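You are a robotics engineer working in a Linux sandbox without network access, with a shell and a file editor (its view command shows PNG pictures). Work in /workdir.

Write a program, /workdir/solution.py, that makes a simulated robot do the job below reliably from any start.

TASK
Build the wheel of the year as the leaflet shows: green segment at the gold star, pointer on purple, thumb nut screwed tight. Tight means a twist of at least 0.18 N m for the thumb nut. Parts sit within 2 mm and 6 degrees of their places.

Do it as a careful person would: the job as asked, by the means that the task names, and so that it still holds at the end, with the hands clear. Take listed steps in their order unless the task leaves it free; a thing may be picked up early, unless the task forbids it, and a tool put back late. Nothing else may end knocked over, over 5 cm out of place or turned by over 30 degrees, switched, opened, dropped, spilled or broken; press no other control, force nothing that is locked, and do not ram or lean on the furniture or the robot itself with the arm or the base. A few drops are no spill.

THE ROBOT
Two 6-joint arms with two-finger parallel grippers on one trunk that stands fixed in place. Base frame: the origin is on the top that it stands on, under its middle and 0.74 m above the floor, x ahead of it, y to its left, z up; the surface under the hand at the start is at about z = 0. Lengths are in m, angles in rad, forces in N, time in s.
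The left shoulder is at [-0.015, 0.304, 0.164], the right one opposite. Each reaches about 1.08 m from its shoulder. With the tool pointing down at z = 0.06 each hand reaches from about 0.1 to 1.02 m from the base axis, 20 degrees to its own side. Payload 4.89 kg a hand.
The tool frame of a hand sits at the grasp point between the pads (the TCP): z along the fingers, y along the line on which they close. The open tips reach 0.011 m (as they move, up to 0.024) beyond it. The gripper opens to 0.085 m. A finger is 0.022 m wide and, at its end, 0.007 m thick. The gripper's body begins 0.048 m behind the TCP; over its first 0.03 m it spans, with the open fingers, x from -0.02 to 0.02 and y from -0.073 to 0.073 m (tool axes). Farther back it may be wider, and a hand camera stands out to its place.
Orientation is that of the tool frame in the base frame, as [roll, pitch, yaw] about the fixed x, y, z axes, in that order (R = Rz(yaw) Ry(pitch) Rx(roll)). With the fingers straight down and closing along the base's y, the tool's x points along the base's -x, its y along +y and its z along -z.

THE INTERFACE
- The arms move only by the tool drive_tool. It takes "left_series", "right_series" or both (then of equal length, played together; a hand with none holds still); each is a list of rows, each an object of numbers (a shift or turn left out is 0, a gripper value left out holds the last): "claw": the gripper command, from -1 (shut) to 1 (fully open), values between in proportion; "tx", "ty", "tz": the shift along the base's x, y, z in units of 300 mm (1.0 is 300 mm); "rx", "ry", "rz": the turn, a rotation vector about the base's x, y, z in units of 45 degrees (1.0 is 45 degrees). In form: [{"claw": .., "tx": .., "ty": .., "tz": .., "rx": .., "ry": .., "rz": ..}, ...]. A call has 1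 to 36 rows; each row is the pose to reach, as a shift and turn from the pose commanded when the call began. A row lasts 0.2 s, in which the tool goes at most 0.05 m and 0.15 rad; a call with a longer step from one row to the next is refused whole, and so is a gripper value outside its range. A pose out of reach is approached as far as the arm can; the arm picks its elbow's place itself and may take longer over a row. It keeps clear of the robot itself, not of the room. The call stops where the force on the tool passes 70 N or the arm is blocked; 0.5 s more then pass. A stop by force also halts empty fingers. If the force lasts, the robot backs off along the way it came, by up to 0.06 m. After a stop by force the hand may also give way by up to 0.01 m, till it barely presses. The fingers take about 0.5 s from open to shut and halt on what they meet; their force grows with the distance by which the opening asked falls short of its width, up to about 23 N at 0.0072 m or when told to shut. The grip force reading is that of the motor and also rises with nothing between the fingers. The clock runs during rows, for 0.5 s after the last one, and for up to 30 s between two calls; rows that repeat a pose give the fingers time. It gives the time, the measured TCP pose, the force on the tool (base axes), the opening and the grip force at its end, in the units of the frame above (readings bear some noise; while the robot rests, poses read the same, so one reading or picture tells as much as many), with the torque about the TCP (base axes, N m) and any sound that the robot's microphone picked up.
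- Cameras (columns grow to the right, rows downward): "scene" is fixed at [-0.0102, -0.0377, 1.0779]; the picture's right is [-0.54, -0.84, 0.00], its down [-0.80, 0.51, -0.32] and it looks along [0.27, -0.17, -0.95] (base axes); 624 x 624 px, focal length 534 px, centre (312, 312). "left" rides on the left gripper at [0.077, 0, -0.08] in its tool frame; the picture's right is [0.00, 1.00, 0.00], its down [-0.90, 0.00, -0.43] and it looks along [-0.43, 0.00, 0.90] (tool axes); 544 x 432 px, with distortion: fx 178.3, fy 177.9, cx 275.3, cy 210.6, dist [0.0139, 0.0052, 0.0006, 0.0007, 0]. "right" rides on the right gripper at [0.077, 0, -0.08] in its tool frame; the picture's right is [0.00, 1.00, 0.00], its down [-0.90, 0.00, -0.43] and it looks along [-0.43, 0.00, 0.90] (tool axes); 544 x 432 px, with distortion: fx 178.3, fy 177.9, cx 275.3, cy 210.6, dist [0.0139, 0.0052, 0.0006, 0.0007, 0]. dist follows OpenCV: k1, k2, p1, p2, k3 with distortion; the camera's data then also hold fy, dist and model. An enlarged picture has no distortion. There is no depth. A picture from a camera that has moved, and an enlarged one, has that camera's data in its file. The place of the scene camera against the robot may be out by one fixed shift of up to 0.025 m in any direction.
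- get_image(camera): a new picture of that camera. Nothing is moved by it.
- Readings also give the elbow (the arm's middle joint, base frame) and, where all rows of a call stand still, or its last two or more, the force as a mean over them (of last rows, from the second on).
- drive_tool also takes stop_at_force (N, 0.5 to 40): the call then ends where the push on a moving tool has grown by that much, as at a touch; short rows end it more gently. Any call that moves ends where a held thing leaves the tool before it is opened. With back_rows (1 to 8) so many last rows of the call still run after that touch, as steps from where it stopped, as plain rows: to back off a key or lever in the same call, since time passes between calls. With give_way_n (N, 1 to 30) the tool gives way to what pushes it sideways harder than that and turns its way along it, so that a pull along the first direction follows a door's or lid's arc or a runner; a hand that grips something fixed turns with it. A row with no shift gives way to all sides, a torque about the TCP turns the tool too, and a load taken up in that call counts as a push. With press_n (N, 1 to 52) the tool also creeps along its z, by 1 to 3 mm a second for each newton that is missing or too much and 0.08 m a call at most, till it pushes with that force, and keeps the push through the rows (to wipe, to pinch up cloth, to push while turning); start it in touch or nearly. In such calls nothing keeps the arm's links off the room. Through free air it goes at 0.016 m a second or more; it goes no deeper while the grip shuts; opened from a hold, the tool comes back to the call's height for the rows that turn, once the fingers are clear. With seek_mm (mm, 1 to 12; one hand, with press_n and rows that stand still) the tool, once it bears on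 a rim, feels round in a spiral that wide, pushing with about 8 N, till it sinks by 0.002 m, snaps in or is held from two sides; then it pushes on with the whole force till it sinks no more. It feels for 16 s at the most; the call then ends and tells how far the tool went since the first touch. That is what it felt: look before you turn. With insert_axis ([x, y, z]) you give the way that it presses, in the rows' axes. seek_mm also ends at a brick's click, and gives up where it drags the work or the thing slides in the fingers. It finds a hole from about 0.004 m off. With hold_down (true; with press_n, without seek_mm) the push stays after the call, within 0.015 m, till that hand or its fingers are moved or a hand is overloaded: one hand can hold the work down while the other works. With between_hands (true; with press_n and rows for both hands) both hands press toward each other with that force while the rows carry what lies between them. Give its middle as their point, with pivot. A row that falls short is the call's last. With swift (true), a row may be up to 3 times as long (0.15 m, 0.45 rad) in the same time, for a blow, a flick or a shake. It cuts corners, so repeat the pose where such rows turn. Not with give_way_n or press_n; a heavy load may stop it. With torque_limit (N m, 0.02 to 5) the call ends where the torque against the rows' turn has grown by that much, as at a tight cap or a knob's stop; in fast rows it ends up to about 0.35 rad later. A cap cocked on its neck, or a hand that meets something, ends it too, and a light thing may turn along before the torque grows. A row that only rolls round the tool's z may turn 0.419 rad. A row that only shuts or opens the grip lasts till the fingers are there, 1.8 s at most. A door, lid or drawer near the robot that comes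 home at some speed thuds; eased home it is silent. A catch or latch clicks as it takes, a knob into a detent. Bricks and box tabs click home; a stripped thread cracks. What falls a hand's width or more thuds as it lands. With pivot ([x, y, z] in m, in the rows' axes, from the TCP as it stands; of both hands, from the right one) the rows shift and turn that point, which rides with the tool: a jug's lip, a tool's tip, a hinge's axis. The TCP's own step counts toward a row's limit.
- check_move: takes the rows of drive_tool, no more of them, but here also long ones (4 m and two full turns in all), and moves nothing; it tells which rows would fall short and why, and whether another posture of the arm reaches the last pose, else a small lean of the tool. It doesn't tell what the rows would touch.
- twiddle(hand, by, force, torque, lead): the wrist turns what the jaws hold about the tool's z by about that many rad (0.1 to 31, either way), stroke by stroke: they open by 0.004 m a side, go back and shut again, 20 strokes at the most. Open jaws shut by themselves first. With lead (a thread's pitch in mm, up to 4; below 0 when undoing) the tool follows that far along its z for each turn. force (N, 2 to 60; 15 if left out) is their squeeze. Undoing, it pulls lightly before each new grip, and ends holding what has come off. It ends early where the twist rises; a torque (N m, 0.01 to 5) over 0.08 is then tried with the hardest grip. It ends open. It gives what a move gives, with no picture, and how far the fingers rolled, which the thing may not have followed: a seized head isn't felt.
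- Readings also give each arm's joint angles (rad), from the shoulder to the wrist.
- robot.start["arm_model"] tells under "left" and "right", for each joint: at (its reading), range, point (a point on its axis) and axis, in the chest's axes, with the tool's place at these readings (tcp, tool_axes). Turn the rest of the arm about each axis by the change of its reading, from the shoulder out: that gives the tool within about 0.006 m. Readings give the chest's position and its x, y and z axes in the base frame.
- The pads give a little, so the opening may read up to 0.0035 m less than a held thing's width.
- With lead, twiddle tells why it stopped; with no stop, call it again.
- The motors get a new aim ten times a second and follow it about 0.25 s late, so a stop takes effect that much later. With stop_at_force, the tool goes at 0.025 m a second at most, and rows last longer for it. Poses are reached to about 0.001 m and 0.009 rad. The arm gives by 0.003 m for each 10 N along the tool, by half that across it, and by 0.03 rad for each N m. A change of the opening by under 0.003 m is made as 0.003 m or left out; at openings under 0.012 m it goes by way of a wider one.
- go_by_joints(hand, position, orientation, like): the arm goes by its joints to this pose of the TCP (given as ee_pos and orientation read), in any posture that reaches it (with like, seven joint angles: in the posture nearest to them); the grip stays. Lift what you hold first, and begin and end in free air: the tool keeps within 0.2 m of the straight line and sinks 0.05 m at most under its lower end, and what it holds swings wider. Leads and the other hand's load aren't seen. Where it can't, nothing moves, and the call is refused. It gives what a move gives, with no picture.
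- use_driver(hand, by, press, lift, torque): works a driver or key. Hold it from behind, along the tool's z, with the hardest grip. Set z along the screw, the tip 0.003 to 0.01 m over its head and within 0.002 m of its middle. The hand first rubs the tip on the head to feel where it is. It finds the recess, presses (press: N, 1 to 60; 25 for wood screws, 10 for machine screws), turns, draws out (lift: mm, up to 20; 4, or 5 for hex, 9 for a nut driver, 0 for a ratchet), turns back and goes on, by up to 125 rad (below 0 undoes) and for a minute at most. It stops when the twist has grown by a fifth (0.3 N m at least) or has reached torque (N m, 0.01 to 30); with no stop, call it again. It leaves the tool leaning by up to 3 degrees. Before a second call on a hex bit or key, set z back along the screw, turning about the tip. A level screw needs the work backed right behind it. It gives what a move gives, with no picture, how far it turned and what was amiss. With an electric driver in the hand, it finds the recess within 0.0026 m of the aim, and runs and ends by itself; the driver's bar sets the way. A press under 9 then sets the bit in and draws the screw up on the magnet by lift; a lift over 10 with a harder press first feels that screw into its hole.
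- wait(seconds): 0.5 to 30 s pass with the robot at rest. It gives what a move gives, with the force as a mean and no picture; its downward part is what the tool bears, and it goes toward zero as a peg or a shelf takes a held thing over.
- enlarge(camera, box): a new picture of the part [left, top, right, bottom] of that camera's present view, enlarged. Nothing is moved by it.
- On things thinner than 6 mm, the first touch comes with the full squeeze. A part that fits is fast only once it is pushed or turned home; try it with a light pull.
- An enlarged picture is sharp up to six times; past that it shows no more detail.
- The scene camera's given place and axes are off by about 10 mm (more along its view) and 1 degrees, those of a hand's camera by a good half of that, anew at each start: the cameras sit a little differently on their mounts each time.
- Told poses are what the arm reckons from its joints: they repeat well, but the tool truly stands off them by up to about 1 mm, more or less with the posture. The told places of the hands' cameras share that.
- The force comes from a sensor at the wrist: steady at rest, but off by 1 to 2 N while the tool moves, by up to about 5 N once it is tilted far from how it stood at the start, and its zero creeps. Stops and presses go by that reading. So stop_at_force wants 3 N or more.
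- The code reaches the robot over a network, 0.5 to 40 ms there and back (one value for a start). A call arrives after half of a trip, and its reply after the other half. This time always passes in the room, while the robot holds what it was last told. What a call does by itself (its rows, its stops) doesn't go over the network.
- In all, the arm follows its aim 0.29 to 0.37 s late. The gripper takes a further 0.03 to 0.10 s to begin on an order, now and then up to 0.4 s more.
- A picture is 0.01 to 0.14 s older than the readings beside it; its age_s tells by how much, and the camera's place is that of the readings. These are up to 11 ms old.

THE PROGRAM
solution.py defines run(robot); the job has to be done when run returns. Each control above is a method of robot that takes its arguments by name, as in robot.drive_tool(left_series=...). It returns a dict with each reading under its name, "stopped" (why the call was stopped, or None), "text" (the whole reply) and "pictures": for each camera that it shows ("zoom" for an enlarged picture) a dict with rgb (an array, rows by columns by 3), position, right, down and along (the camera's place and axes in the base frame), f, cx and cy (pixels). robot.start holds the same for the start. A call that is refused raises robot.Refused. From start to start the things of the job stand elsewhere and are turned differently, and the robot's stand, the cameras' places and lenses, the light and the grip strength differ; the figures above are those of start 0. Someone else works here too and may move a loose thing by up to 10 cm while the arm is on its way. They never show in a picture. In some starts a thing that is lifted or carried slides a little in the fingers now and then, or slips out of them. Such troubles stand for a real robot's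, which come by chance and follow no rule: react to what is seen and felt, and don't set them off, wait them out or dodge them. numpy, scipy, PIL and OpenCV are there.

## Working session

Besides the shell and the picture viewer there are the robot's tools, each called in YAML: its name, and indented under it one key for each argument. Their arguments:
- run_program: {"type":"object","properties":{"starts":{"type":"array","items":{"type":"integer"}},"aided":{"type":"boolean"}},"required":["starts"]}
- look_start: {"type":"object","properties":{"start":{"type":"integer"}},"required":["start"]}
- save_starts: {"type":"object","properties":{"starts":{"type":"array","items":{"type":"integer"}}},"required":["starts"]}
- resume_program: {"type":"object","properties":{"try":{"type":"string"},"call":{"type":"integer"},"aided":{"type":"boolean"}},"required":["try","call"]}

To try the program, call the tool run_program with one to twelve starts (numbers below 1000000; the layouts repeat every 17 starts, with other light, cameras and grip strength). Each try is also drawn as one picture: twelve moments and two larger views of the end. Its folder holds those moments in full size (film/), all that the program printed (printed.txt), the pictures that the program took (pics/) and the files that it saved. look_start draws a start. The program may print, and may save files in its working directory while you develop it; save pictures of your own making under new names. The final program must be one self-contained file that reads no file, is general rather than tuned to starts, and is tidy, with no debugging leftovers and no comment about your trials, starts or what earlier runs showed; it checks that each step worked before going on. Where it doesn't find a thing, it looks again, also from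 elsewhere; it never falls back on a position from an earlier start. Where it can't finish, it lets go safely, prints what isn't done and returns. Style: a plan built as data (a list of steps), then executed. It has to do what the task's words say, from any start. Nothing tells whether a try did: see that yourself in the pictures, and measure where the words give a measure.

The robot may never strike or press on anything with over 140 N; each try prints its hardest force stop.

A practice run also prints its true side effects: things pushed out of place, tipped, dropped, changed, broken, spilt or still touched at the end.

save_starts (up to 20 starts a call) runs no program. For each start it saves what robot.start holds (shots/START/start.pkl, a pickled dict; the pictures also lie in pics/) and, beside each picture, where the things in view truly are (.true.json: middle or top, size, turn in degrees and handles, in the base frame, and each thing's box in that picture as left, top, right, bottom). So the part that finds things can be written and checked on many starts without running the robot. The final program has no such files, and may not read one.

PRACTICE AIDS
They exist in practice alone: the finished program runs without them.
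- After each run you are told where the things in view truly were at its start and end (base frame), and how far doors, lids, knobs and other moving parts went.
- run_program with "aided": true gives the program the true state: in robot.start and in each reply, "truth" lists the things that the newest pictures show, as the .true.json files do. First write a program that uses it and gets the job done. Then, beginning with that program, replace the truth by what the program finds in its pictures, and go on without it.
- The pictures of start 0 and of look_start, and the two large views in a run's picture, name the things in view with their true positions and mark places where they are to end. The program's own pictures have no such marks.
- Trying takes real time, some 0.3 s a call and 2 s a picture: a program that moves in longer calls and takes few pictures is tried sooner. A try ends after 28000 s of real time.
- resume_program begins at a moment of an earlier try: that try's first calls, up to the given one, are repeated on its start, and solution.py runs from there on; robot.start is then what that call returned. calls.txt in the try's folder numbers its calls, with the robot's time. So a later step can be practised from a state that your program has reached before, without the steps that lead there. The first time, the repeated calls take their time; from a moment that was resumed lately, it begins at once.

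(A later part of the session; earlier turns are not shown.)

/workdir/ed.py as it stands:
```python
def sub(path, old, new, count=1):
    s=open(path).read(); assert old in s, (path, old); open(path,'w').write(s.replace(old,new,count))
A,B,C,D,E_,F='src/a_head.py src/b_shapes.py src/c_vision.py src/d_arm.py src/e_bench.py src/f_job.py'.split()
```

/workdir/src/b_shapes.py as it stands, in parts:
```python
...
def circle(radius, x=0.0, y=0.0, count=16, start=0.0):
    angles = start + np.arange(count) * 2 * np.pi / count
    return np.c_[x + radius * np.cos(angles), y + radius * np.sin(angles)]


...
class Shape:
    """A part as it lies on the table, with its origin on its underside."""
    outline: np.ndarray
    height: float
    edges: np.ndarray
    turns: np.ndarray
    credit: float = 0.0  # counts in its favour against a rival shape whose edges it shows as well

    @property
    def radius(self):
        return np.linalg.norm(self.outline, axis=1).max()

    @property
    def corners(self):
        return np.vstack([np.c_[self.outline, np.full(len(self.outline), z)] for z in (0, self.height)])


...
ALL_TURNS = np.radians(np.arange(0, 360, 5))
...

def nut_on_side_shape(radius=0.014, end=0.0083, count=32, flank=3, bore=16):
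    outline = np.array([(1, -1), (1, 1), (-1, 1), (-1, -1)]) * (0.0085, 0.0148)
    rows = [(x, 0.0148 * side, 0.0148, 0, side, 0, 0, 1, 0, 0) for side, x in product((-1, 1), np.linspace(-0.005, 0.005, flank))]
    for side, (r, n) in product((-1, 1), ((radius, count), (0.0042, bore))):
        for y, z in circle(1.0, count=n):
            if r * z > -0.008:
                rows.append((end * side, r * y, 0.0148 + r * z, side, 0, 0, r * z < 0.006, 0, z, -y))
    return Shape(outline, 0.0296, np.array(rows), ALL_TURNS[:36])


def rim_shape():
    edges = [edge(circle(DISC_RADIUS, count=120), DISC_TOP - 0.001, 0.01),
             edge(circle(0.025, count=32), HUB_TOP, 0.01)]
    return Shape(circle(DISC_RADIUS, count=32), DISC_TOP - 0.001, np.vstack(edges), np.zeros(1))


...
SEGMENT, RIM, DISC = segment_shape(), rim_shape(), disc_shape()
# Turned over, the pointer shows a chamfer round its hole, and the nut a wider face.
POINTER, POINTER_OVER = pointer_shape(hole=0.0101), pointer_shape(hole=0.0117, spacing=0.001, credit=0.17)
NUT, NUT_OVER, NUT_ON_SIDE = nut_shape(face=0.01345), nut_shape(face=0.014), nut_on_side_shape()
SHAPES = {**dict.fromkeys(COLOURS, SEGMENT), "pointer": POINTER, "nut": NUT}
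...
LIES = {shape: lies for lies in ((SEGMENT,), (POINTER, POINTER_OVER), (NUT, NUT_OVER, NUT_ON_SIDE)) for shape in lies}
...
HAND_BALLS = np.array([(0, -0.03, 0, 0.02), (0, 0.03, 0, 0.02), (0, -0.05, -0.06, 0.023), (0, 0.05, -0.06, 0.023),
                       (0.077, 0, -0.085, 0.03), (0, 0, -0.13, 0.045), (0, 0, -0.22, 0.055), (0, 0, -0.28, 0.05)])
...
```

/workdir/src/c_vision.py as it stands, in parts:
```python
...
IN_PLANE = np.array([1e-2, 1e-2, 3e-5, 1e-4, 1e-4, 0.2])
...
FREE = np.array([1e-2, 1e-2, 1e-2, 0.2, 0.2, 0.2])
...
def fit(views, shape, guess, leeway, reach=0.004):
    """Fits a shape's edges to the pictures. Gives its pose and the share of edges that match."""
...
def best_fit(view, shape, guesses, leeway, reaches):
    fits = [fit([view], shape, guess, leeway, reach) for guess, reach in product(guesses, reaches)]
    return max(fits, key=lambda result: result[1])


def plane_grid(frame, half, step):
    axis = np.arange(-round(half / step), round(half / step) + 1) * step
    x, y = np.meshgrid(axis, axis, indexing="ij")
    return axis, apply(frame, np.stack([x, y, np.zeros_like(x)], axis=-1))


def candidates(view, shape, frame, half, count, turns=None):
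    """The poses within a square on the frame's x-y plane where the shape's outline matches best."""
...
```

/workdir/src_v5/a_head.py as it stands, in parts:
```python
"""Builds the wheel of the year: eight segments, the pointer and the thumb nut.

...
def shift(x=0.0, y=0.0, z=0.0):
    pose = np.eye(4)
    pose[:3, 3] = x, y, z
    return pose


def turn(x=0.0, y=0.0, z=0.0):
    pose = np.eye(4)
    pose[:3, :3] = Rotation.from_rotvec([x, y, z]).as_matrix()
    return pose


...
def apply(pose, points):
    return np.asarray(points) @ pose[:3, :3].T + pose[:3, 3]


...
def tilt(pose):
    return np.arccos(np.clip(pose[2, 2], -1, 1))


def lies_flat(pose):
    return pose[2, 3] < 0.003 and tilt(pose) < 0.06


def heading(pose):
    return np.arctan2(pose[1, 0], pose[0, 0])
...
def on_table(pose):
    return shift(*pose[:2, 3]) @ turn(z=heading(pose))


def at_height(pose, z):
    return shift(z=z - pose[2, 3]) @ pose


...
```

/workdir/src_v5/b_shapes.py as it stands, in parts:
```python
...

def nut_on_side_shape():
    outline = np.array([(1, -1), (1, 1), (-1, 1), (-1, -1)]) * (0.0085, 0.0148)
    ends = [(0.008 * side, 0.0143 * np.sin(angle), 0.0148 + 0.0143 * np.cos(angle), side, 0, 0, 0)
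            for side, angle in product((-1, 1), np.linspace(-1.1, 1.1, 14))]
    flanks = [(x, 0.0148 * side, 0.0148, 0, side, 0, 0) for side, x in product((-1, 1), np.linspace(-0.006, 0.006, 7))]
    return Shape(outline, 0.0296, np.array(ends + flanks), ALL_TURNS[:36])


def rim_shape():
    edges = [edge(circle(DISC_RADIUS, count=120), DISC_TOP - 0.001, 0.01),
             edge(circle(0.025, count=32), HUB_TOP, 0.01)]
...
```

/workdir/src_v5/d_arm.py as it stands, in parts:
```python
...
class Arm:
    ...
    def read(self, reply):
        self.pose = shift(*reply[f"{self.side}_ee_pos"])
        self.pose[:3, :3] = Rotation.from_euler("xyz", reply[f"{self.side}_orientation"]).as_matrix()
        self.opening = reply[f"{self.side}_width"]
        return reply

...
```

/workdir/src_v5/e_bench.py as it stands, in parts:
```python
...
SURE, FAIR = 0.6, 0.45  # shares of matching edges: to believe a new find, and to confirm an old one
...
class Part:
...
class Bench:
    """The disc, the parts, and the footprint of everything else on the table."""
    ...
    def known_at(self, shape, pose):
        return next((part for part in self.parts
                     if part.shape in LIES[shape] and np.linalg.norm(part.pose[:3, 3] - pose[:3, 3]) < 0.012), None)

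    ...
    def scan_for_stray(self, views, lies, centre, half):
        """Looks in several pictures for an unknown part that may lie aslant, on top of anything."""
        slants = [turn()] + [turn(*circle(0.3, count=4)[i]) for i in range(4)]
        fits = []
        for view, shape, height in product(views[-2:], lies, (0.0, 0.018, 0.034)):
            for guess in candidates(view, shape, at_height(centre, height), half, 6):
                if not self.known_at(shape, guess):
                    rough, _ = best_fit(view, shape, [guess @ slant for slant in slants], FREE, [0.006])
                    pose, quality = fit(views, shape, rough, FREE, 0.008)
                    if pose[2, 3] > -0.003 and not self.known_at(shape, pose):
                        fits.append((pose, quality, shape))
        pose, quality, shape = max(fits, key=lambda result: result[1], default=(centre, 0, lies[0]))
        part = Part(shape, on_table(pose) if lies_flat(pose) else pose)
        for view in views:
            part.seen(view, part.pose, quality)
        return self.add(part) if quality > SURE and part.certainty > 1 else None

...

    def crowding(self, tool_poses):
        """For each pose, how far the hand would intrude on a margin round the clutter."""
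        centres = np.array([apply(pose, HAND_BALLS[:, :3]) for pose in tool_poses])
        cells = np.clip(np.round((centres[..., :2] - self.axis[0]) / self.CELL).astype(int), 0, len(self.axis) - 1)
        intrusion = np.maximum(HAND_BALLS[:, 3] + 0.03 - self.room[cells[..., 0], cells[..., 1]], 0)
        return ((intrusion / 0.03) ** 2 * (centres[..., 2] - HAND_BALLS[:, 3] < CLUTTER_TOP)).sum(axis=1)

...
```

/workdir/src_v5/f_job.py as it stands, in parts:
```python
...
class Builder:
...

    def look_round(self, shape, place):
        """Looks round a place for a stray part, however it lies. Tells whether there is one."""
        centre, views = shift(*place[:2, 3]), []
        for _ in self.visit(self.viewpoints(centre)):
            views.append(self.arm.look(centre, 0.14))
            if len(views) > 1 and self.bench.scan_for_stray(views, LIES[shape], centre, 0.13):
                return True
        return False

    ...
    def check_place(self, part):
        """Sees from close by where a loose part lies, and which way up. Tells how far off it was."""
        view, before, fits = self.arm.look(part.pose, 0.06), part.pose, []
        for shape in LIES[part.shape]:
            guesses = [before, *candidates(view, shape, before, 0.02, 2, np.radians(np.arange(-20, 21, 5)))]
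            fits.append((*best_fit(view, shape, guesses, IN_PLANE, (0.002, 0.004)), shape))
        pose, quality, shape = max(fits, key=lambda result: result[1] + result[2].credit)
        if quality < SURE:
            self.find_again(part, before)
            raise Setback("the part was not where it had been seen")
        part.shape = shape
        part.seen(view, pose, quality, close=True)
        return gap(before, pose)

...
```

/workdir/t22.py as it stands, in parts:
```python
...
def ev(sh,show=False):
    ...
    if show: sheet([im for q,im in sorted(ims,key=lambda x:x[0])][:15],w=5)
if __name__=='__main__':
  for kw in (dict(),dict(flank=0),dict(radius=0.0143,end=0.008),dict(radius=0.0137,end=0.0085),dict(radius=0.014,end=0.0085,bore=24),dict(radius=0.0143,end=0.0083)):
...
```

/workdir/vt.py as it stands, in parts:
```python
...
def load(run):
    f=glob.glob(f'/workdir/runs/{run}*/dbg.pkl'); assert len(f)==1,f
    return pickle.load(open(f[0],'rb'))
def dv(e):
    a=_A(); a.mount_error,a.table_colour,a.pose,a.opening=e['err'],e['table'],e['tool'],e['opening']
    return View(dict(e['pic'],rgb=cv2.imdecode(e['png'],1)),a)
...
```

```bash
cd /workdir && cat > e_tmp.py <<'EOF'
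from ed import *
s=open(B).read(); a=s.index('def nut_on_side_shape'); b=s.index('def rim_shape')
open(B,'w').write(s[:a]+'''def nut_on_side_shape():
    """Its axis lies along x. The knurl glitters too much to go by, so only rims and bore count."""
    outline = np.array([(1, -1), (1, 1), (-1, 1), (-1, -1)]) * (0.0085, 0.0148)
    edges = [(0.0085 * end, radius * y, 0.0148 + radius * z, end, 0, 0, radius * z < 0.006, 0, z, -y)
             for end, (radius, count) in product((-1, 1), ((0.0136, 32), (0.0042, 16)))
             for y, z in circle(1.0, count=count) if radius * z > -0.008]
    return Shape(outline, 0.0296, np.array(edges), ALL_TURNS[:36])


'''+s[b:])
sub(A,'''def lies_flat(pose):
    return pose[2, 3] < 0.003 and tilt(pose) < 0.06


''','')
sub(E_,'''        slants = [turn()] + [turn(*circle(0.3, count=4)[i]) for i in range(4)]
        fits = []
        for view, shape, height in product(views[-2:], lies, (0.0, 0.018, 0.034)):
            for guess in candidates(view, shape, at_height(centre, height), half, 6):
                if not self.known_at(shape, guess):
                    rough, _ = best_fit(view, shape, [guess @ slant for slant in slants], FREE, [0.006])
                    pose, quality = fit(views, shape, rough, FREE, 0.008)
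                    if pose[2, 3] > -0.003 and not self.known_at(shape, pose):
                        fits.append((pose, quality, shape))
        pose, quality, shape = max(fits, key=lambda result: result[1], default=(centre, 0, lies[0]))
        part = Part(shape, on_table(pose) if lies_flat(pose) else pose)
''','''        fits = []
        for view, shape, height in product(views[-2:], lies, (0.0, 0.018, 0.034)):
            for guess in candidates(view, shape, at_height(centre, height), half, 6):
                if not self.known_at(shape, guess):
                    pose, quality = fit_anyhow(views, view, shape, guess)
                    if pose[2, 3] > -0.003 and not self.known_at(shape, pose):
                        fits.append((pose, quality, shape))
        pose, quality, shape = max(fits, key=lambda result: result[1], default=(centre, 0, lies[0]))
        part = Part(shape, pose)
''')
sub(C,'''def plane_grid(''','''def fit_anyhow(views, view, shape, guess):
    """Fits a part that one of the views suggests. It is taken to lie flat unless a slant fits clearly better."""
    slants = [guess] + [guess @ turn(x, y) for x, y in circle(0.3, count=4)]
    rough, _ = best_fit(view, shape, slants, FREE, [0.006])
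    pose, quality = fit(views, shape, rough, FREE, 0.008)
    if pose[2, 3] < 0.005:
        flat, flat_quality = fit(views, shape, on_table(pose), IN_PLANE)
        if flat_quality > quality - 0.1:
            return flat, flat_quality
    return pose, quality


def plane_grid(''')
EOF
python3 e_tmp.py && rm e_tmp.py && grep -n "tilt(" src/*.py; cat > t23.py <<'EOF'
from vt import *
import sys,re
from multiprocessing import Pool
def job(f):
  out=[]
  L=pickle.load(open(f,'rb'))['log']; i=0
  while i<len(L):
    if L[i]['tag']!='look_round': i+=1; continue
    j=i
    while j<len(L) and L[j]['tag']=='look_round': j+=1
    names={x[0] for e in L[i:j] for x in e['fits']}
    es=L[i:j]; i0=i; i=j
    kind='nut' if any(n.startswith('NUT') for n in names) else 'pointer' if any(n.startswith('POINTER') for n in names) else None
    if not kind: continue
    views=[dv(e) for e in es]
    c=shift(*apply(es[0]['tool'],(0.02,0,0))[:2])
    t=es[-1]['truth']['thumb nut' if kind=='nut' else 'pointer']
    b=Bench(); t0=time.time(); res=None
    for n in range(2,len(views)+1):
        res=b.scan_for_stray(views[:n],LIES[SHAPES[kind]],c,0.13)
        if res: break
    if res:
        mid=apply(res.pose,(0.024 if kind=='pointer' else 0,0,res.shape.height/2))
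        out.append(f"{f[5:16]} {i0} {kind} views {n}/{len(views)} lie {LIES[res.shape].index(res.shape)} tilt {np.degrees(tilt(res.pose)):.0f} truth {t['tilt']} err {np.round((mid-t['centre'])*1000,1)} ev {np.round(list(res.evidence.values()),2)} {time.time()-t0:.0f}s")
    else: out.append(f"{f[5:16]} {i0} {kind} views {len(views)} NOT FOUND truth {t['tilt']} {t['centre']} {c[:2,3]}")
  return out
if __name__=='__main__':
  with Pool(2) as p:
    for o in p.imap(job,[f for pat in sys.argv[1:] for f in sorted(glob.glob(f'runs/{pat}*/dbg.pkl'))]): print('\n'.join(o),flush=True)
EOF
OMP_NUM_THREADS=1 timeout 570 python3 t23.py 020 019
```

```text
src/a_head.py:80:def tilt(pose):
src/d_arm.py:52:        lean = np.array([-upright[1, 2], upright[0, 2]]) / np.sinc(tilt(upright) / np.pi)
020_start18 69 pointer views 2/2 lie 1 tilt 0 truth 180 err [ 0.5  0.  -0. ] ev [0.4 0.4] 6s
020_start18 75 pointer views 2/2 lie 0 tilt 0 truth 0 err [-0.1  0.1 -0. ] ev [0.5 0.5] 6s
020_start18 86 nut views 2/4 lie 2 tilt 24 truth 90 err [118.   60.8  49.4] ev [0.32 0.32] 5s
020_start18 94 nut views 2/4 lie 2 tilt 25 truth 180 err [119.8  62.4  52.6] ev [0.36 0.36] 5s
020_start18 104 nut views 2/4 lie 2 tilt 0 truth 90 err [-0.8 -1.7  0.8] ev [0.36 0.36] 5s
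020_start18 111 nut views 2/2 lie 2 tilt 16 truth 90 err [109.7  81.4  36.9] ev [0.36 0.36] 4s
020_start18 114 nut views 2/3 lie 2 tilt 24 truth 90 err [117.1  60.3  47.6] ev [0.39 0.39] 5s
020_start18 121 nut views 2/4 lie 2 tilt 25 truth 180 err [119.1  63.7  52.4] ev [0.36 0.36] 5s
020_start18 130 nut views 2/2 lie 2 tilt 25 truth 90 err [120.9  60.5  48.8] ev [0.41 0.41] 6s
020_start18 136 nut views 2/2 lie 2 tilt 3 truth 90 err [104.1 115.    7.2] ev [0.5 0.5] 5s
020_start19 62 pointer views 2/2 lie 1 tilt 0 truth 180 err [-0.7 -0.4 -0. ] ev [0.41 0.41] 5s
020_start19 68 pointer views 2/2 lie 0 tilt 0 truth 0 err [-1.  -0.5 -0. ] ev [0.5 0.5] 4s
020_start19 72 pointer views 2/2 lie 0 tilt 0 truth 0 err [-1.1 -1.3  0. ] ev [0.5 0.5] 6s
020_start19 82 nut views 2/3 lie 2 tilt 32 truth 90 err [83.4 81.4 -4.1] ev [0.3 0.3] 5s
020_start19 89 nut views 2/3 lie 2 tilt 20 truth 180 err [112.7 100.6  15.7] ev [0.3 0.3] 5s
020_start19 97 nut views 3 NOT FOUND truth 90 [0.439, -0.35, 0.014] [ 0.44 -0.35]
020_start19 104 nut views 2/2 lie 0 tilt 0 truth 0 err [ 0.6  1.1 -0.5] ev [0.41 0.41] 5s
020_start20 69 pointer views 2/2 lie 1 tilt 0 truth 180 err [-1.3  0.2 -0. ] ev [0.42 0.42] 4s
020_start20 75 pointer views 2/2 lie 0 tilt 0 truth 0 err [-1.5 -0.2 -0. ] ev [0.5 0.5] 4s
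020_start20 86 nut views 4 NOT FOUND truth 90 [0.399, -0.216, 0.014] [ 0.39 -0.22]
020_start20 94 nut views 2/2 lie 2 tilt 0 truth 90 err [-0.4  0.4  0.8] ev [0.36 0.36] 5s
020_start20 100 nut views 2/2 lie 0 tilt 0 truth 0 err [ 0.4  0.2 -0.5] ev [0.44 0.44] 5s
020_start23 67 pointer views 2/2 lie 1 tilt 0 truth 180 err [-0.7 -0.3 -0. ] ev [0.42 0.42] 9s
020_start23 73 pointer views 2/2 lie 0 tilt 0 truth 0 err [-0.8 -0.2 -0. ] ev [0.5 0.5] 7s
020_start23 85 nut views 2 NOT FOUND truth 90 [0.463, -0.177, 0.014] [ 0.47 -0.18]
020_start23 91 nut views 2/2 lie 2 tilt 0 truth 90 err [-1.8 -0.3  0.8] ev [0.43 0.43] 4s
020_start23 97 nut views 2/2 lie 0 tilt 0 truth 0 err [-1.4 -0.1 -0.5] ev [0.48 0.48] 4s
020_start25 68 pointer views 2/2 lie 0 tilt 0 truth 180 err [-0.6 -1.3 -0. ] ev [0.39 0.39] 6s
020_start25 76 pointer views 2/2 lie 0 tilt 0 truth 0 err [ 0.1 -0.9  0. ] ev [0.5 0.5] 6s
020_start25 86 nut views 5/5 lie 2 tilt 0 truth 90 err [-0.5  0.6  0.8] ev [0.12 0.12 0.12 0.12 0.12] 18s
020_start25 95 nut views 2/2 lie 1 tilt 0 truth 180 err [-0.2  0.3 -0.5] ev [0.29 0.29] 4s
020_start25 102 nut views 2 NOT FOUND truth 90 [0.485, -0.265, 0.014] [ 0.49 -0.26]
020_start25 108 nut views 2/2 lie 0 tilt 0 truth 0 err [-0.5  0.3 -0.5] ev [0.49 0.49] 4s
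020_start26 67 pointer views 2/2 lie 0 tilt 0 truth 180 err [-2.   0.9  0. ] ev [0.33 0.33] 7s
020_start26 73 pointer views 2/2 lie 1 tilt 0 truth 180 err [-1.1  0.8 -0. ] ev [0.23 0.23] 7s
020_start26 77 pointer views 2/2 lie 0 tilt 0 truth 180 err [-1.1  1.1  0. ] ev [0.23 0.23] 8s
020_start26 85 pointer views 2/2 lie 0 tilt 0 truth 0 err [-1.2 -0.8 -0. ] ev [0.4 0.4] 7s
020_start26 88 pointer views 2/2 lie 0 tilt 0 truth 0 err [-1.  0. -0.] ev [0.5 0.5] 8s
020_start26 98 nut views 4 NOT FOUND truth 90 [0.467, -0.276, 0.014] [ 0.47 -0.28]
020_start26 106 nut views 3/3 lie 1 tilt 0 truth 180 err [ 0.2 -0.2 -5.5] ev [0.24 0.24 0.24] 7s
020_start26 115 nut views 2/2 lie 0 tilt 0 truth 0 err [ 0.6 -0.6 -0.5] ev [0.45 0.45] 3s
020_start26 119 nut views 2/2 lie 0 tilt 0 truth 0 err [ 0.8  0.  -0.5] ev [0.46 0.46] 3s
020_start27 64 pointer views 2/2 lie 1 tilt 0 truth 180 err [ 0.4 -1.2 -0. ] ev [0.44 0.44] 5s
020_start27 70 pointer views 2/2 lie 0 tilt 0 truth 0 err [ 0.9 -1.1 -0. ] ev [0.5 0.5] 6s
020_start27 81 nut views 3 NOT FOUND truth 90 [0.456, -0.237, 0.014] [ 0.46 -0.23]
020_start27 88 nut views 2/3 lie 2 tilt 26 truth 180 err [109.2  60.5  53. ] ev [0.36 0.36] 6s
020_start27 99 nut views 2/2 lie 1 tilt 3 truth 0 err [-0.3 -0.1 -3.4] ev [0.43 0.43] 7s
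020_start29 62 pointer views 2/2 lie 1 tilt 0 truth 180 err [ 0.5 -1.  -0. ] ev [0.42 0.42] 7s
020_start29 68 pointer views 2/2 lie 0 tilt 0 truth 0 err [ 0.3 -0.3 -0. ] ev [0.5 0.5] 6s
020_start29 79 nut views 2/3 lie 2 tilt 1 truth 90 err [106.7  -6.2  39.4] ev [0.3 0.3] 7s
020_start29 86 nut views 2/2 lie 1 tilt 0 truth 179 err [ 0.1  1.2 -2.5] ev [0.39 0.39] 7s
020_start29 96 nut views 2/2 lie 0 tilt 0 truth 0 err [-0.7  0.2 -0.5] ev [0.49 0.49] 7s
020_start32 75 pointer views 2/2 lie 0 tilt 0 truth 0 err [-0.1 -0.5  0. ] ev [0.49 0.49] 8s
020_start32 81 pointer views 2/2 lie 0 tilt 0 truth 180 err [-0.6 -0.9 -0. ] ev [0.38 0.38] 6s
020_start32 89 pointer views 2/2 lie 0 tilt 0 truth 0 err [-0.4 -1.   0. ] ev [0.49 0.49] 6s
020_start32 100 nut views 2/2 lie 0 tilt 0 truth 0 err [-0.5  1.2 -0.5] ev [0.5 0.5] 5s
020_start32 106 nut views 2/2 lie 0 tilt 0 truth 0 err [-0.4  0.7 -0.5] ev [0.5 0.5] 5s
020_start32 112 nut views 2 NOT FOUND truth 90 [0.333, -0.28, 0.014] [ 0.33 -0.28]
020_start32 118 nut views 2/2 lie 1 tilt 0 truth 180 err [-0.9  0.9 -0.5] ev [0.31 0.31] 5s
020_start32 125 nut views 2 NOT FOUND truth 90 [0.328, -0.282, 0.014] [ 0.33 -0.28]
020_start32 129 nut views 2/3 lie 2 tilt 3 truth 90 err [-0.5  1.8 -2.1] ev [0.32 0.32] 6s
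020_start32 135 nut views 2/2 lie 2 tilt 15 truth 90 err [-0.7  1.1 -1.3] ev [0.29 0.29] 8s
020_start32 138 nut views 2 NOT FOUND truth 90 [0.333, -0.279, 0.014] [ 0.33 -0.28]
020_start32 142 nut views 2/3 lie 2 tilt 4 truth 90 err [-0.   1.5 -1.9] ev [0.36 0.36] 5s
020_start32 149 nut views 2/2 lie 0 tilt 0 truth 0 err [-0.5  0.9 -0.5] ev [0.47 0.47] 7s
019_start17 26 pointer views 2/2 lie 0 tilt 0 truth 180 err [-0.5  0.   0. ] ev [0.36 0.36] 7s
019_start17 32 pointer views 2/2 lie 0 tilt 0 truth 0 err [-0.1  0.1  0. ] ev [0.49 0.49] 8s
019_start17 43 nut views 2/2 lie 2 tilt 26 truth 90 err [126.6 109.9  48.7] ev [0.36 0.36] 7s
019_start17 47 nut views 2/2 lie 2 tilt 0 truth 90 err [0.8 0.5 0.8] ev [0.34 0.34] 7s
019_start17 53 nut views 2/3 lie 2 tilt 8 truth 179 err [131.4  83.1   2.6] ev [0.44 0.44] 7s
019_start17 64 nut views 2/2 lie 0 tilt 0 truth 0 err [ 0.7 -0.2 -0.5] ev [0.49 0.49] 7s
019_start19 26 pointer views 2/2 lie 0 tilt 0 truth 180 err [-0.6 -0.3 -0. ] ev [0.38 0.38] 8s
019_start22 26 pointer views 2/2 lie 1 tilt 0 truth 180 err [-0.6  0.4 -0. ] ev [0.35 0.35] 7s
019_start22 38 pointer views 2/2 lie 0 tilt 0 truth 0 err [-0.7  0.6 -0. ] ev [0.5 0.5] 7s
019_start22 49 nut views 2/2 lie 1 tilt 0 truth 180 err [-0.7  0.5 -0.5] ev [0.38 0.38] 5s
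019_start22 57 nut views 2/2 lie 0 tilt 0 truth 0 err [-0.4  0.5 -0.5] ev [0.48 0.48] 4s
019_start54 26 pointer views 2/2 lie 0 tilt 0 truth 180 err [ 0.1 -0.2 -0. ] ev [0.41 0.41] 8s
019_start54 32 pointer views 2/2 lie 0 tilt 0 truth 180 err [ 0.7 -1.3  0. ] ev [0.46 0.46] 8s
019_start54 40 pointer views 2/2 lie 0 tilt 0 truth 0 err [ 0.3 -1.1 -0. ] ev [0.5 0.5] 9s
019_start54 44 pointer views 2/2 lie 0 tilt 14 truth 15 err [ 0.9 -1.5  0.2] ev [0.45 0.45] 7s
019_start54 57 nut views 2 NOT FOUND truth 90 [0.463, 0.284, 0.014] [0.46 0.28]
019_start54 60 nut views 2 NOT FOUND truth 90 [0.463, 0.284, 0.014] [0.46 0.28]
019_start54 65 nut views 2/2 lie 2 tilt 21 truth 90 err [ 137.3 -109.5   25.4] ev [0.32 0.32] 7s
019_start54 71 nut views 2/2 lie 0 tilt 0 truth 0 err [ 0.6 -0.2 -0.5] ev [0.48 0.48] 7s
019_start54 75 nut views 2/2 lie 0 tilt 0 truth 0 err [ 0.6 -0.7 -0.5] ev [0.5 0.5] 7s
```

```bash
cd /workdir && cat > e_tmp.py <<'EOF'
from ed import *
s=open(B).read(); a=s.index('def nut_on_side_shape'); b=s.index('def rim_shape')
open(B,'w').write(s[:a]+'''def nut_on_side_shape(rim=0.0136, count=32, flank=7, out=0.0148, bore=16, low=-0.008):
    """Its axis lies along x."""
    outline = np.array([(1, -1), (1, 1), (-1, 1), (-1, -1)]) * (0.0085, 0.0148)
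    ends = [(0.0085 * end, radius * y, 0.0148 + radius * z, end, 0, 0, radius * z < 0.006, 0, z, -y)
            for end, (radius, n) in product((-1, 1), ((rim, count), (0.0042, bore)))
            for y, z in circle(1.0, count=n) if radius * z > low]
    flanks = [(x, out * side, 0.0148, 0, side, 0, 0, 1, 0, 0)
              for side, x in product((-1, 1), np.linspace(-0.006, 0.006, flank))]
    return Shape(outline, 0.0296, np.array(ends + flanks), ALL_TURNS[:36])


'''+s[b:])
EOF
python3 e_tmp.py && rm e_tmp.py && cat > t22b.py <<'EOF'
from t22 import *
for kw in (dict(),dict(flank=5),dict(out=0.0145),dict(out=0.0151),dict(bore=24),dict(count=40),dict(low=-0.005,rim=0.0138)):
    print(kw,end=' '); ev(nut_on_side_shape(**kw))
EOF
(OMP_NUM_THREADS=1 python3 t22b.py > /tmp/a.txt &) ; OMP_NUM_THREADS=1 timeout 570 python3 t23.py 020 019 | grep nut; cat /tmp/a.txt
```

```text
020_start18 86 nut views 3/4 lie 2 tilt 8 truth 90 err [ 0.3 -0.5  0.4] ev [0.21 0.21 0.21] 21s
020_start18 94 nut views 4/4 lie 1 tilt 0 truth 180 err [ 0.2 -0.  -0.5] ev [0.15 0.15 0.15 0.15] 31s
020_start18 104 nut views 2/4 lie 2 tilt 10 truth 90 err [ 0.2 -0.1 -0.2] ev [0.4 0.4] 9s
020_start18 111 nut views 2 NOT FOUND truth 90 [0.387, -0.313, 0.014] [ 0.39 -0.31]
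020_start18 114 nut views 3/3 lie 2 tilt 6 truth 90 err [ 0.6 -0.7 -0.6] ev [0.27 0.27 0.27] 19s
020_start18 121 nut views 4/4 lie 1 tilt 0 truth 180 err [ 0.2 -0.1 -0.5] ev [0.2 0.2 0.2 0.2] 26s
020_start18 130 nut views 2 NOT FOUND truth 90 [0.384, -0.313, 0.014] [ 0.39 -0.31]
020_start18 136 nut views 2 NOT FOUND truth 90 [0.386, -0.312, 0.014] [ 0.38 -0.31]
020_start19 82 nut views 3 NOT FOUND truth 90 [0.447, -0.347, 0.014] [ 0.44 -0.35]
020_start19 89 nut views 2/3 lie 1 tilt 0 truth 180 err [ 0.7  0.2 -0.5] ev [0.28 0.28] 10s
020_start19 97 nut views 3/3 lie 2 tilt 0 truth 90 err [-0.2  0.4  0.8] ev [0.22 0.22 0.22] 21s
020_start19 104 nut views 2/2 lie 0 tilt 0 truth 0 err [ 0.6  1.1 -0.5] ev [0.41 0.41] 10s
020_start20 86 nut views 2/4 lie 2 tilt 10 truth 90 err [0.5 1.2 1.2] ev [0.31 0.31] 6s
020_start20 94 nut views 2/2 lie 2 tilt 0 truth 90 err [-0.2  0.5  0.8] ev [0.39 0.39] 6s
020_start20 100 nut views 2/2 lie 0 tilt 0 truth 0 err [ 0.4  0.2 -0.5] ev [0.44 0.44] 6s
020_start23 85 nut views 2 NOT FOUND truth 90 [0.463, -0.177, 0.014] [ 0.47 -0.18]
020_start23 91 nut views 2/2 lie 2 tilt 9 truth 90 err [-0.8 -0.9 -1.5] ev [0.42 0.42] 5s
020_start23 97 nut views 2/2 lie 0 tilt 0 truth 0 err [-1.4 -0.1 -0.5] ev [0.48 0.48] 3s
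020_start25 86 nut views 3/5 lie 2 tilt 0 truth 90 err [-0.2  1.   0.8] ev [0.21 0.21 0.21] 8s
020_start25 95 nut views 2/2 lie 1 tilt 0 truth 180 err [-0.2  0.3 -0.5] ev [0.29 0.29] 4s
020_start25 102 nut views 2/2 lie 2 tilt 0 truth 90 err [-0.4  0.4  0.8] ev [0.28 0.28] 4s
020_start25 108 nut views 2/2 lie 0 tilt 0 truth 0 err [-0.5  0.3 -0.5] ev [0.49 0.49] 4s
020_start26 98 nut views 4/4 lie 2 tilt 0 truth 90 err [1.3 0.2 0.8] ev [0.15 0.15 0.15 0.15] 9s
020_start26 106 nut views 3/3 lie 1 tilt 0 truth 180 err [ 0.2 -0.2 -5.5] ev [0.24 0.24 0.24] 6s
020_start26 115 nut views 2/2 lie 0 tilt 0 truth 0 err [ 0.6 -0.6 -0.5] ev [0.45 0.45] 2s
020_start26 119 nut views 2/2 lie 0 tilt 0 truth 0 err [ 0.8  0.  -0.5] ev [0.46 0.46] 2s
020_start27 81 nut views 2/3 lie 2 tilt 5 truth 90 err [-0.  -0.5  0.8] ev [0.33 0.33] 5s
020_start27 88 nut views 3/3 lie 1 tilt 0 truth 180 err [-0.3  0.2 -0.5] ev [0.35 0.35 0.35] 11s
020_start27 99 nut views 2/2 lie 1 tilt 3 truth 0 err [-0.3 -0.1 -3.4] ev [0.43 0.43] 5s
020_start29 79 nut views 2/3 lie 2 tilt 0 truth 90 err [-0.9  0.6  0.8] ev [0.31 0.31] 5s
020_start29 86 nut views 2/2 lie 1 tilt 0 truth 179 err [ 0.1  1.2 -2.5] ev [0.39 0.39] 6s
020_start29 96 nut views 2/2 lie 0 tilt 0 truth 0 err [-0.7  0.2 -0.5] ev [0.49 0.49] 6s
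020_start32 100 nut views 2/2 lie 0 tilt 0 truth 0 err [-0.5  1.2 -0.5] ev [0.5 0.5] 4s
020_start32 106 nut views 2/2 lie 0 tilt 0 truth 0 err [-0.4  0.7 -0.5] ev [0.5 0.5] 5s
020_start32 112 nut views 2 NOT FOUND truth 90 [0.333, -0.28, 0.014] [ 0.33 -0.28]
020_start32 118 nut views 2/2 lie 1 tilt 0 truth 180 err [-0.9  0.9 -0.5] ev [0.31 0.31] 4s
020_start32 125 nut views 2 NOT FOUND truth 90 [0.328, -0.282, 0.014] [ 0.33 -0.28]
020_start32 129 nut views 2/3 lie 2 tilt 4 truth 90 err [-0.6  1.6 -2.2] ev [0.29 0.29] 5s
020_start32 135 nut views 2 NOT FOUND truth 90 [0.333, -0.279, 0.014] [ 0.33 -0.28]
020_start32 138 nut views 2/2 lie 2 tilt 0 truth 90 err [-1.   1.1  0.8] ev [0.31 0.31] 5s
020_start32 142 nut views 2/3 lie 2 tilt 21 truth 90 err [-0.5  1.8 -1. ] ev [0.44 0.44] 4s
020_start32 149 nut views 2/2 lie 0 tilt 0 truth 0 err [-0.5  0.9 -0.5] ev [0.47 0.47] 4s
019_start17 43 nut views 2 NOT FOUND truth 90 [0.47, -0.323, 0.014] [ 0.47 -0.32]
019_start17 47 nut views 2/2 lie 2 tilt 0 truth 90 err [1.2 0.2 0.8] ev [0.42 0.42] 6s
019_start17 53 nut views 2/3 lie 1 tilt 0 truth 179 err [ 0.7 -0.3 -4.5] ev [0.28 0.28] 5s
019_start17 64 nut views 2/2 lie 0 tilt 0 truth 0 err [ 0.7 -0.2 -0.5] ev [0.49 0.49] 6s
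019_start22 49 nut views 2/2 lie 1 tilt 0 truth 180 err [-0.7  0.5 -0.5] ev [0.38 0.38] 4s
019_start22 57 nut views 2/2 lie 0 tilt 0 truth 0 err [-0.4  0.5 -0.5] ev [0.48 0.48] 3s
019_start54 57 nut views 2/2 lie 2 tilt 18 truth 90 err [124.7 -90.3  27. ] ev [0.31 0.31] 5s
019_start54 60 nut views 2/2 lie 2 tilt 10 truth 90 err [132.9 -91.8  13.7] ev [0.28 0.28] 5s
019_start54 65 nut views 2/2 lie 2 tilt 12 truth 90 err [ 0.7  0.  -0.1] ev [0.33 0.33] 5s
019_start54 71 nut views 2/2 lie 0 tilt 0 truth 0 err [ 0.6 -0.2 -0.5] ev [0.48 0.48] 6s
019_start54 75 nut views 2/2 lie 0 tilt 0 truth 0 err [ 0.6 -0.7 -0.5] ev [0.5 0.5] 5s
236 112
{} side q [0.47 0.58 0.78 0.84] margin [0.03 0.06 0.06] err [0.99 2.97 4.31 0.54 2.42 6.68] | standing max 0.56 -0.3
{'flank': 5} side q [0.53 0.62 0.8  0.85] margin [0.05 0.08 0.09] err [0.97 2.62 4.32 0.5  1.81 4.63] | standing max 0.53 -0.34
{'out': 0.0145} side q [0.44 0.68 0.77 0.81] margin [-0.16  0.07  0.09] err [0.95 2.6  4.41 0.62 2.06 5.25] | standing max 0.53 -0.36
{'out': 0.0151} side q [0.42 0.61 0.73 0.81] margin [-0.17  0.07  0.07] err [1.01 3.14 6.55 0.55 2.12 9.62] | standing max 0.56 -0.36
{'bore': 24} side q [0.46 0.6  0.81 0.86] margin [-0.02  0.03  0.07] err [0.98 3.11 4.31 0.51 2.35 7.17] | standing max 0.56 -0.3
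{'count': 40} side q [0.35 0.6  0.78 0.84] margin [-0.25  0.02  0.07] err [0.98 2.5  4.02 0.53 1.93 6.1 ] | standing max 0.49 -0.33
{'low': -0.005, 'rim': 0.0138} side q [0.48 0.6  0.75 0.82] margin [-0.03  0.1   0.1 ] err [0.96 3.11 4.13 0.62 2.53 7.87] | standing max 0.56 -0.28
```

```bash
cd /workdir && cat > e_tmp.py <<'EOF'
from ed import *
s=open(B).read(); a=s.index('def nut_on_side_shape'); b=s.index('def rim_shape')
open(B,'w').write(s[:a]+'''def nut_on_side_shape():
    """Its axis lies along x. The flanks mirror the table and are often not to be seen, hence the credit."""
    outline = np.array([(1, -1), (1, 1), (-1, 1), (-1, -1)]) * (0.0085, 0.0148)
    ends = [(0.0085 * end, radius * y, 0.0148 + radius * z, end, 0, 0, radius * z < 0.006, 0, z, -y)
            for end, (radius, count) in product((-1, 1), ((0.0136, 32), (0.0042, 16)))
            for y, z in circle(1.0, count=count) if radius * z > -0.008]
    flanks = [(x, 0.0148 * side, 0.0148, 0, side, 0, 0, 1, 0, 0)
              for side, x in product((-1, 1), np.linspace(-0.006, 0.006, 5))]
    return Shape(outline, 0.0296, np.array(ends + flanks), ALL_TURNS[:36], credit=0.1)


'''+s[b:])
sub(B,'''# counts in its favour against a rival shape whose edges it shows as well''','''# added to the quality of its fit when the ways in which a part may lie are compared''')
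sub(B,'''# Turned over, the pointer shows a chamfer round its hole, and the nut a wider face.
''','''# Turned over, the nut shows a wider face, and the pointer a chamfer whose inner edge looks like the plain hole.
''')
sub(F,'''        pose, quality, shape = max(fits, key=lambda result: result[1] + result[2].credit)
        if quality < SURE:
            self.find_again''','''        pose, quality, shape = max(fits, key=lambda result: result[1] + result[2].credit)
        if quality + shape.credit < SURE:
            self.find_again''')
sub(E_,'''                    if pose[2, 3] > -0.003 and not self.known_at(shape, pose):''','''                    if pose[2, 3] > -0.003 and self.room_at(pose[:3, 3]) > 0 and not self.known_at(shape, pose):''')
sub(E_,'''    def crowding(self, tool_poses):
        """For each pose, how far the hand would intrude on a margin round the clutter."""
        centres = np.array([apply(pose, HAND_BALLS[:, :3]) for pose in tool_poses])
        cells = np.clip(np.round((centres[..., :2] - self.axis[0]) / self.CELL).astype(int), 0, len(self.axis) - 1)
        intrusion = np.maximum(HAND_BALLS[:, 3] + 0.03 - self.room[cells[..., 0], cells[..., 1]], 0)
''','''    def room_at(self, points):
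        """The level distance from each point to the nearest clutter; below 0 within it."""
        cells = np.clip(np.round((points[..., :2] - self.axis[0]) / self.CELL).astype(int), 0, len(self.axis) - 1)
        return self.room[cells[..., 0], cells[..., 1]]

    def crowding(self, tool_poses):
        """For each pose, how far the hand would intrude on a margin round the clutter."""
        centres = np.array([apply(pose, HAND_BALLS[:, :3]) for pose in tool_poses])
        intrusion = np.maximum(HAND_BALLS[:, 3] + 0.03 - self.room_at(centres), 0)
''')
sub('t23.py',"L=pickle.load(open(f,'rb'))['log']; i=0","D_=pickle.load(open(f,'rb')); L=D_['log']; i=0")
sub('t23.py',"b=Bench(); t0","b=Bench(); b.room=D_['room'].astype(float); t0")
sub('t23.py',"""{time.time()-t0:.0f}s")""","""room {b.room_at(res.pose[:3,3]):.3f}")""")
sub('t23.py',"if not kind: continue","if kind!='nut': continue")
EOF
python3 e_tmp.py && rm e_tmp.py; OMP_NUM_THREADS=1 timeout 570 python3 t23.py 020 019 014 016 017| grep -v "lie 0 tilt 0 truth 0"
```

```text
020_start18 86 nut views 3/4 lie 2 tilt 8 truth 90 err [ 0.4 -0.7  0.4] ev [0.21 0.21 0.21] room 0.087
020_start18 94 nut views 4/4 lie 1 tilt 0 truth 180 err [ 0.2 -0.  -0.5] ev [0.15 0.15 0.15 0.15] room 0.087
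020_start18 104 nut views 2/4 lie 2 tilt 10 truth 90 err [ 0.3 -0.1 -0.2] ev [0.41 0.41] room 0.025
020_start18 111 nut views 2 NOT FOUND truth 90 [0.387, -0.313, 0.014] [ 0.39 -0.31]
020_start18 114 nut views 3/3 lie 2 tilt 7 truth 90 err [ 0.6 -0.8 -0.4] ev [0.24 0.24 0.24] room 0.083
020_start18 121 nut views 4/4 lie 1 tilt 0 truth 180 err [ 0.2 -0.1 -0.5] ev [0.2 0.2 0.2 0.2] room 0.087
020_start18 130 nut views 2 NOT FOUND truth 90 [0.384, -0.313, 0.014] [ 0.39 -0.31]
020_start18 136 nut views 2 NOT FOUND truth 90 [0.386, -0.312, 0.014] [ 0.38 -0.31]
020_start19 82 nut views 3 NOT FOUND truth 90 [0.447, -0.347, 0.014] [ 0.44 -0.35]
020_start19 89 nut views 2/3 lie 1 tilt 0 truth 180 err [ 0.7  0.2 -0.5] ev [0.28 0.28] room 0.090
020_start19 97 nut views 3/3 lie 2 tilt 0 truth 90 err [-0.2  0.4  0.8] ev [0.21 0.21 0.21] room 0.095
020_start20 86 nut views 2/4 lie 2 tilt 9 truth 90 err [0.6 1.2 1.1] ev [0.28 0.28] room 0.090
020_start20 94 nut views 2/2 lie 2 tilt 0 truth 90 err [-0.2  0.5  0.8] ev [0.38 0.38] room 0.090
020_start23 85 nut views 2 NOT FOUND truth 90 [0.463, -0.177, 0.014] [ 0.47 -0.18]
020_start23 91 nut views 2/2 lie 2 tilt 11 truth 90 err [-0.6 -0.9 -1.9] ev [0.43 0.43] room 0.188
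020_start25 86 nut views 3/5 lie 2 tilt 28 truth 90 err [ 3.4  4.4 16.1] ev [0.19 0.19 0.19] room 0.117
020_start25 95 nut views 2/2 lie 1 tilt 0 truth 180 err [-0.2  0.3 -0.5] ev [0.29 0.29] room 0.131
020_start25 102 nut views 2 NOT FOUND truth 90 [0.485, -0.265, 0.014] [ 0.49 -0.26]
020_start26 98 nut views 4 NOT FOUND truth 90 [0.467, -0.276, 0.014] [ 0.47 -0.28]
020_start26 106 nut views 3/3 lie 1 tilt 0 truth 180 err [ 0.2 -0.2 -5.5] ev [0.24 0.24 0.24] room 0.156
020_start27 81 nut views 2/3 lie 2 tilt 4 truth 90 err [-0.2 -0.3  0.8] ev [0.34 0.34] room 0.087
020_start27 88 nut views 3/3 lie 1 tilt 0 truth 180 err [-0.3  0.2 -0.5] ev [0.35 0.35 0.35] room 0.081
020_start27 99 nut views 2/2 lie 1 tilt 3 truth 0 err [-0.3 -0.1 -3.4] ev [0.43 0.43] room 0.081
020_start29 79 nut views 2/3 lie 2 tilt 0 truth 90 err [-0.9  0.6  0.8] ev [0.28 0.28] room 0.080
020_start29 86 nut views 2/2 lie 1 tilt 0 truth 179 err [ 0.1  1.2 -2.5] ev [0.39 0.39] room 0.075
020_start32 112 nut views 2 NOT FOUND truth 90 [0.333, -0.28, 0.014] [ 0.33 -0.28]
020_start32 118 nut views 2/2 lie 1 tilt 0 truth 180 err [-0.9  0.9 -0.5] ev [0.31 0.31] room 0.086
020_start32 125 nut views 2 NOT FOUND truth 90 [0.328, -0.282, 0.014] [ 0.33 -0.28]
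020_start32 129 nut views 2/3 lie 2 tilt 4 truth 90 err [-0.6  1.6 -2.2] ev [0.3 0.3] room 0.086
020_start32 135 nut views 2 NOT FOUND truth 90 [0.333, -0.279, 0.014] [ 0.33 -0.28]
020_start32 138 nut views 2/2 lie 2 tilt 0 truth 90 err [-1.   1.1  0.8] ev [0.29 0.29] room 0.086
020_start32 142 nut views 2/3 lie 2 tilt 9 truth 90 err [-0.6  1.7 -1.1] ev [0.33 0.33] room 0.090
019_start17 43 nut views 2 NOT FOUND truth 90 [0.47, -0.323, 0.014] [ 0.47 -0.32]
019_start17 47 nut views 2/2 lie 2 tilt 0 truth 90 err [1.2 0.2 0.8] ev [0.41 0.41] room 0.166
019_start17 53 nut views 2/3 lie 1 tilt 0 truth 179 err [ 0.7 -0.3 -4.5] ev [0.28 0.28] room 0.117

019_start22 49 nut views 2/2 lie 1 tilt 0 truth 180 err [-0.7  0.5 -0.5] ev [0.38 0.38] room 0.113
019_start54 57 nut views 2/2 lie 2 tilt 18 truth 90 err [124.7 -90.4  26.9] ev [0.28 0.28] room 0.011
019_start54 60 nut views 2 NOT FOUND truth 90 [0.463, 0.284, 0.014] [0.46 0.28]
019_start54 65 nut views 2/2 lie 2 tilt 11 truth 90 err [ 0.8 -0.1 -0.6] ev [0.29 0.29] room 0.161
014_start18 98 nut views 2/2 lie 1 tilt 36 truth 35 err [-0.2 -0.5 -0.4] ev [0.3 0.3] room 0.223
014_start19 91 nut views 2/5 lie 2 tilt 10 truth 90 err [-1.3  0.2  3. ] ev [0.34 0.34] room 0.225
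014_start19 238 nut views 2/5 lie 2 tilt 12 truth 90 err [ 0.  -0.5  0.2] ev [0.3 0.3] room 0.220
014_start19 259 nut views 2/5 lie 2 tilt 6 truth 90 err [-0.1  0.7  0.1] ev [0.42 0.42] room 0.225
014_start19 301 nut views 3/5 lie 2 tilt 10 truth 90 err [ 0.1 -0.4  0.9] ev [0.24 0.24 0.24] room 0.220
014_start21 90 nut views 2/4 lie 1 tilt 36 truth 143 err [-0.7 -1.1  1.3] ev [0.36 0.36] room 0.200
014_start21 95 nut views 2/2 lie 1 tilt 36 truth 143 err [-0.3 -0.7 -1. ] ev [0.41 0.41] room 0.200
014_start21 98 nut views 2/2 lie 1 tilt 35 truth 143 err [-0.5 -0.7  0.2] ev [0.4 0.4] room 0.200
014_start21 103 nut views 2/5 lie 1 tilt 0 truth 180 err [-0.6 -1.7 -0.5] ev [0.42 0.42] room 0.114
```

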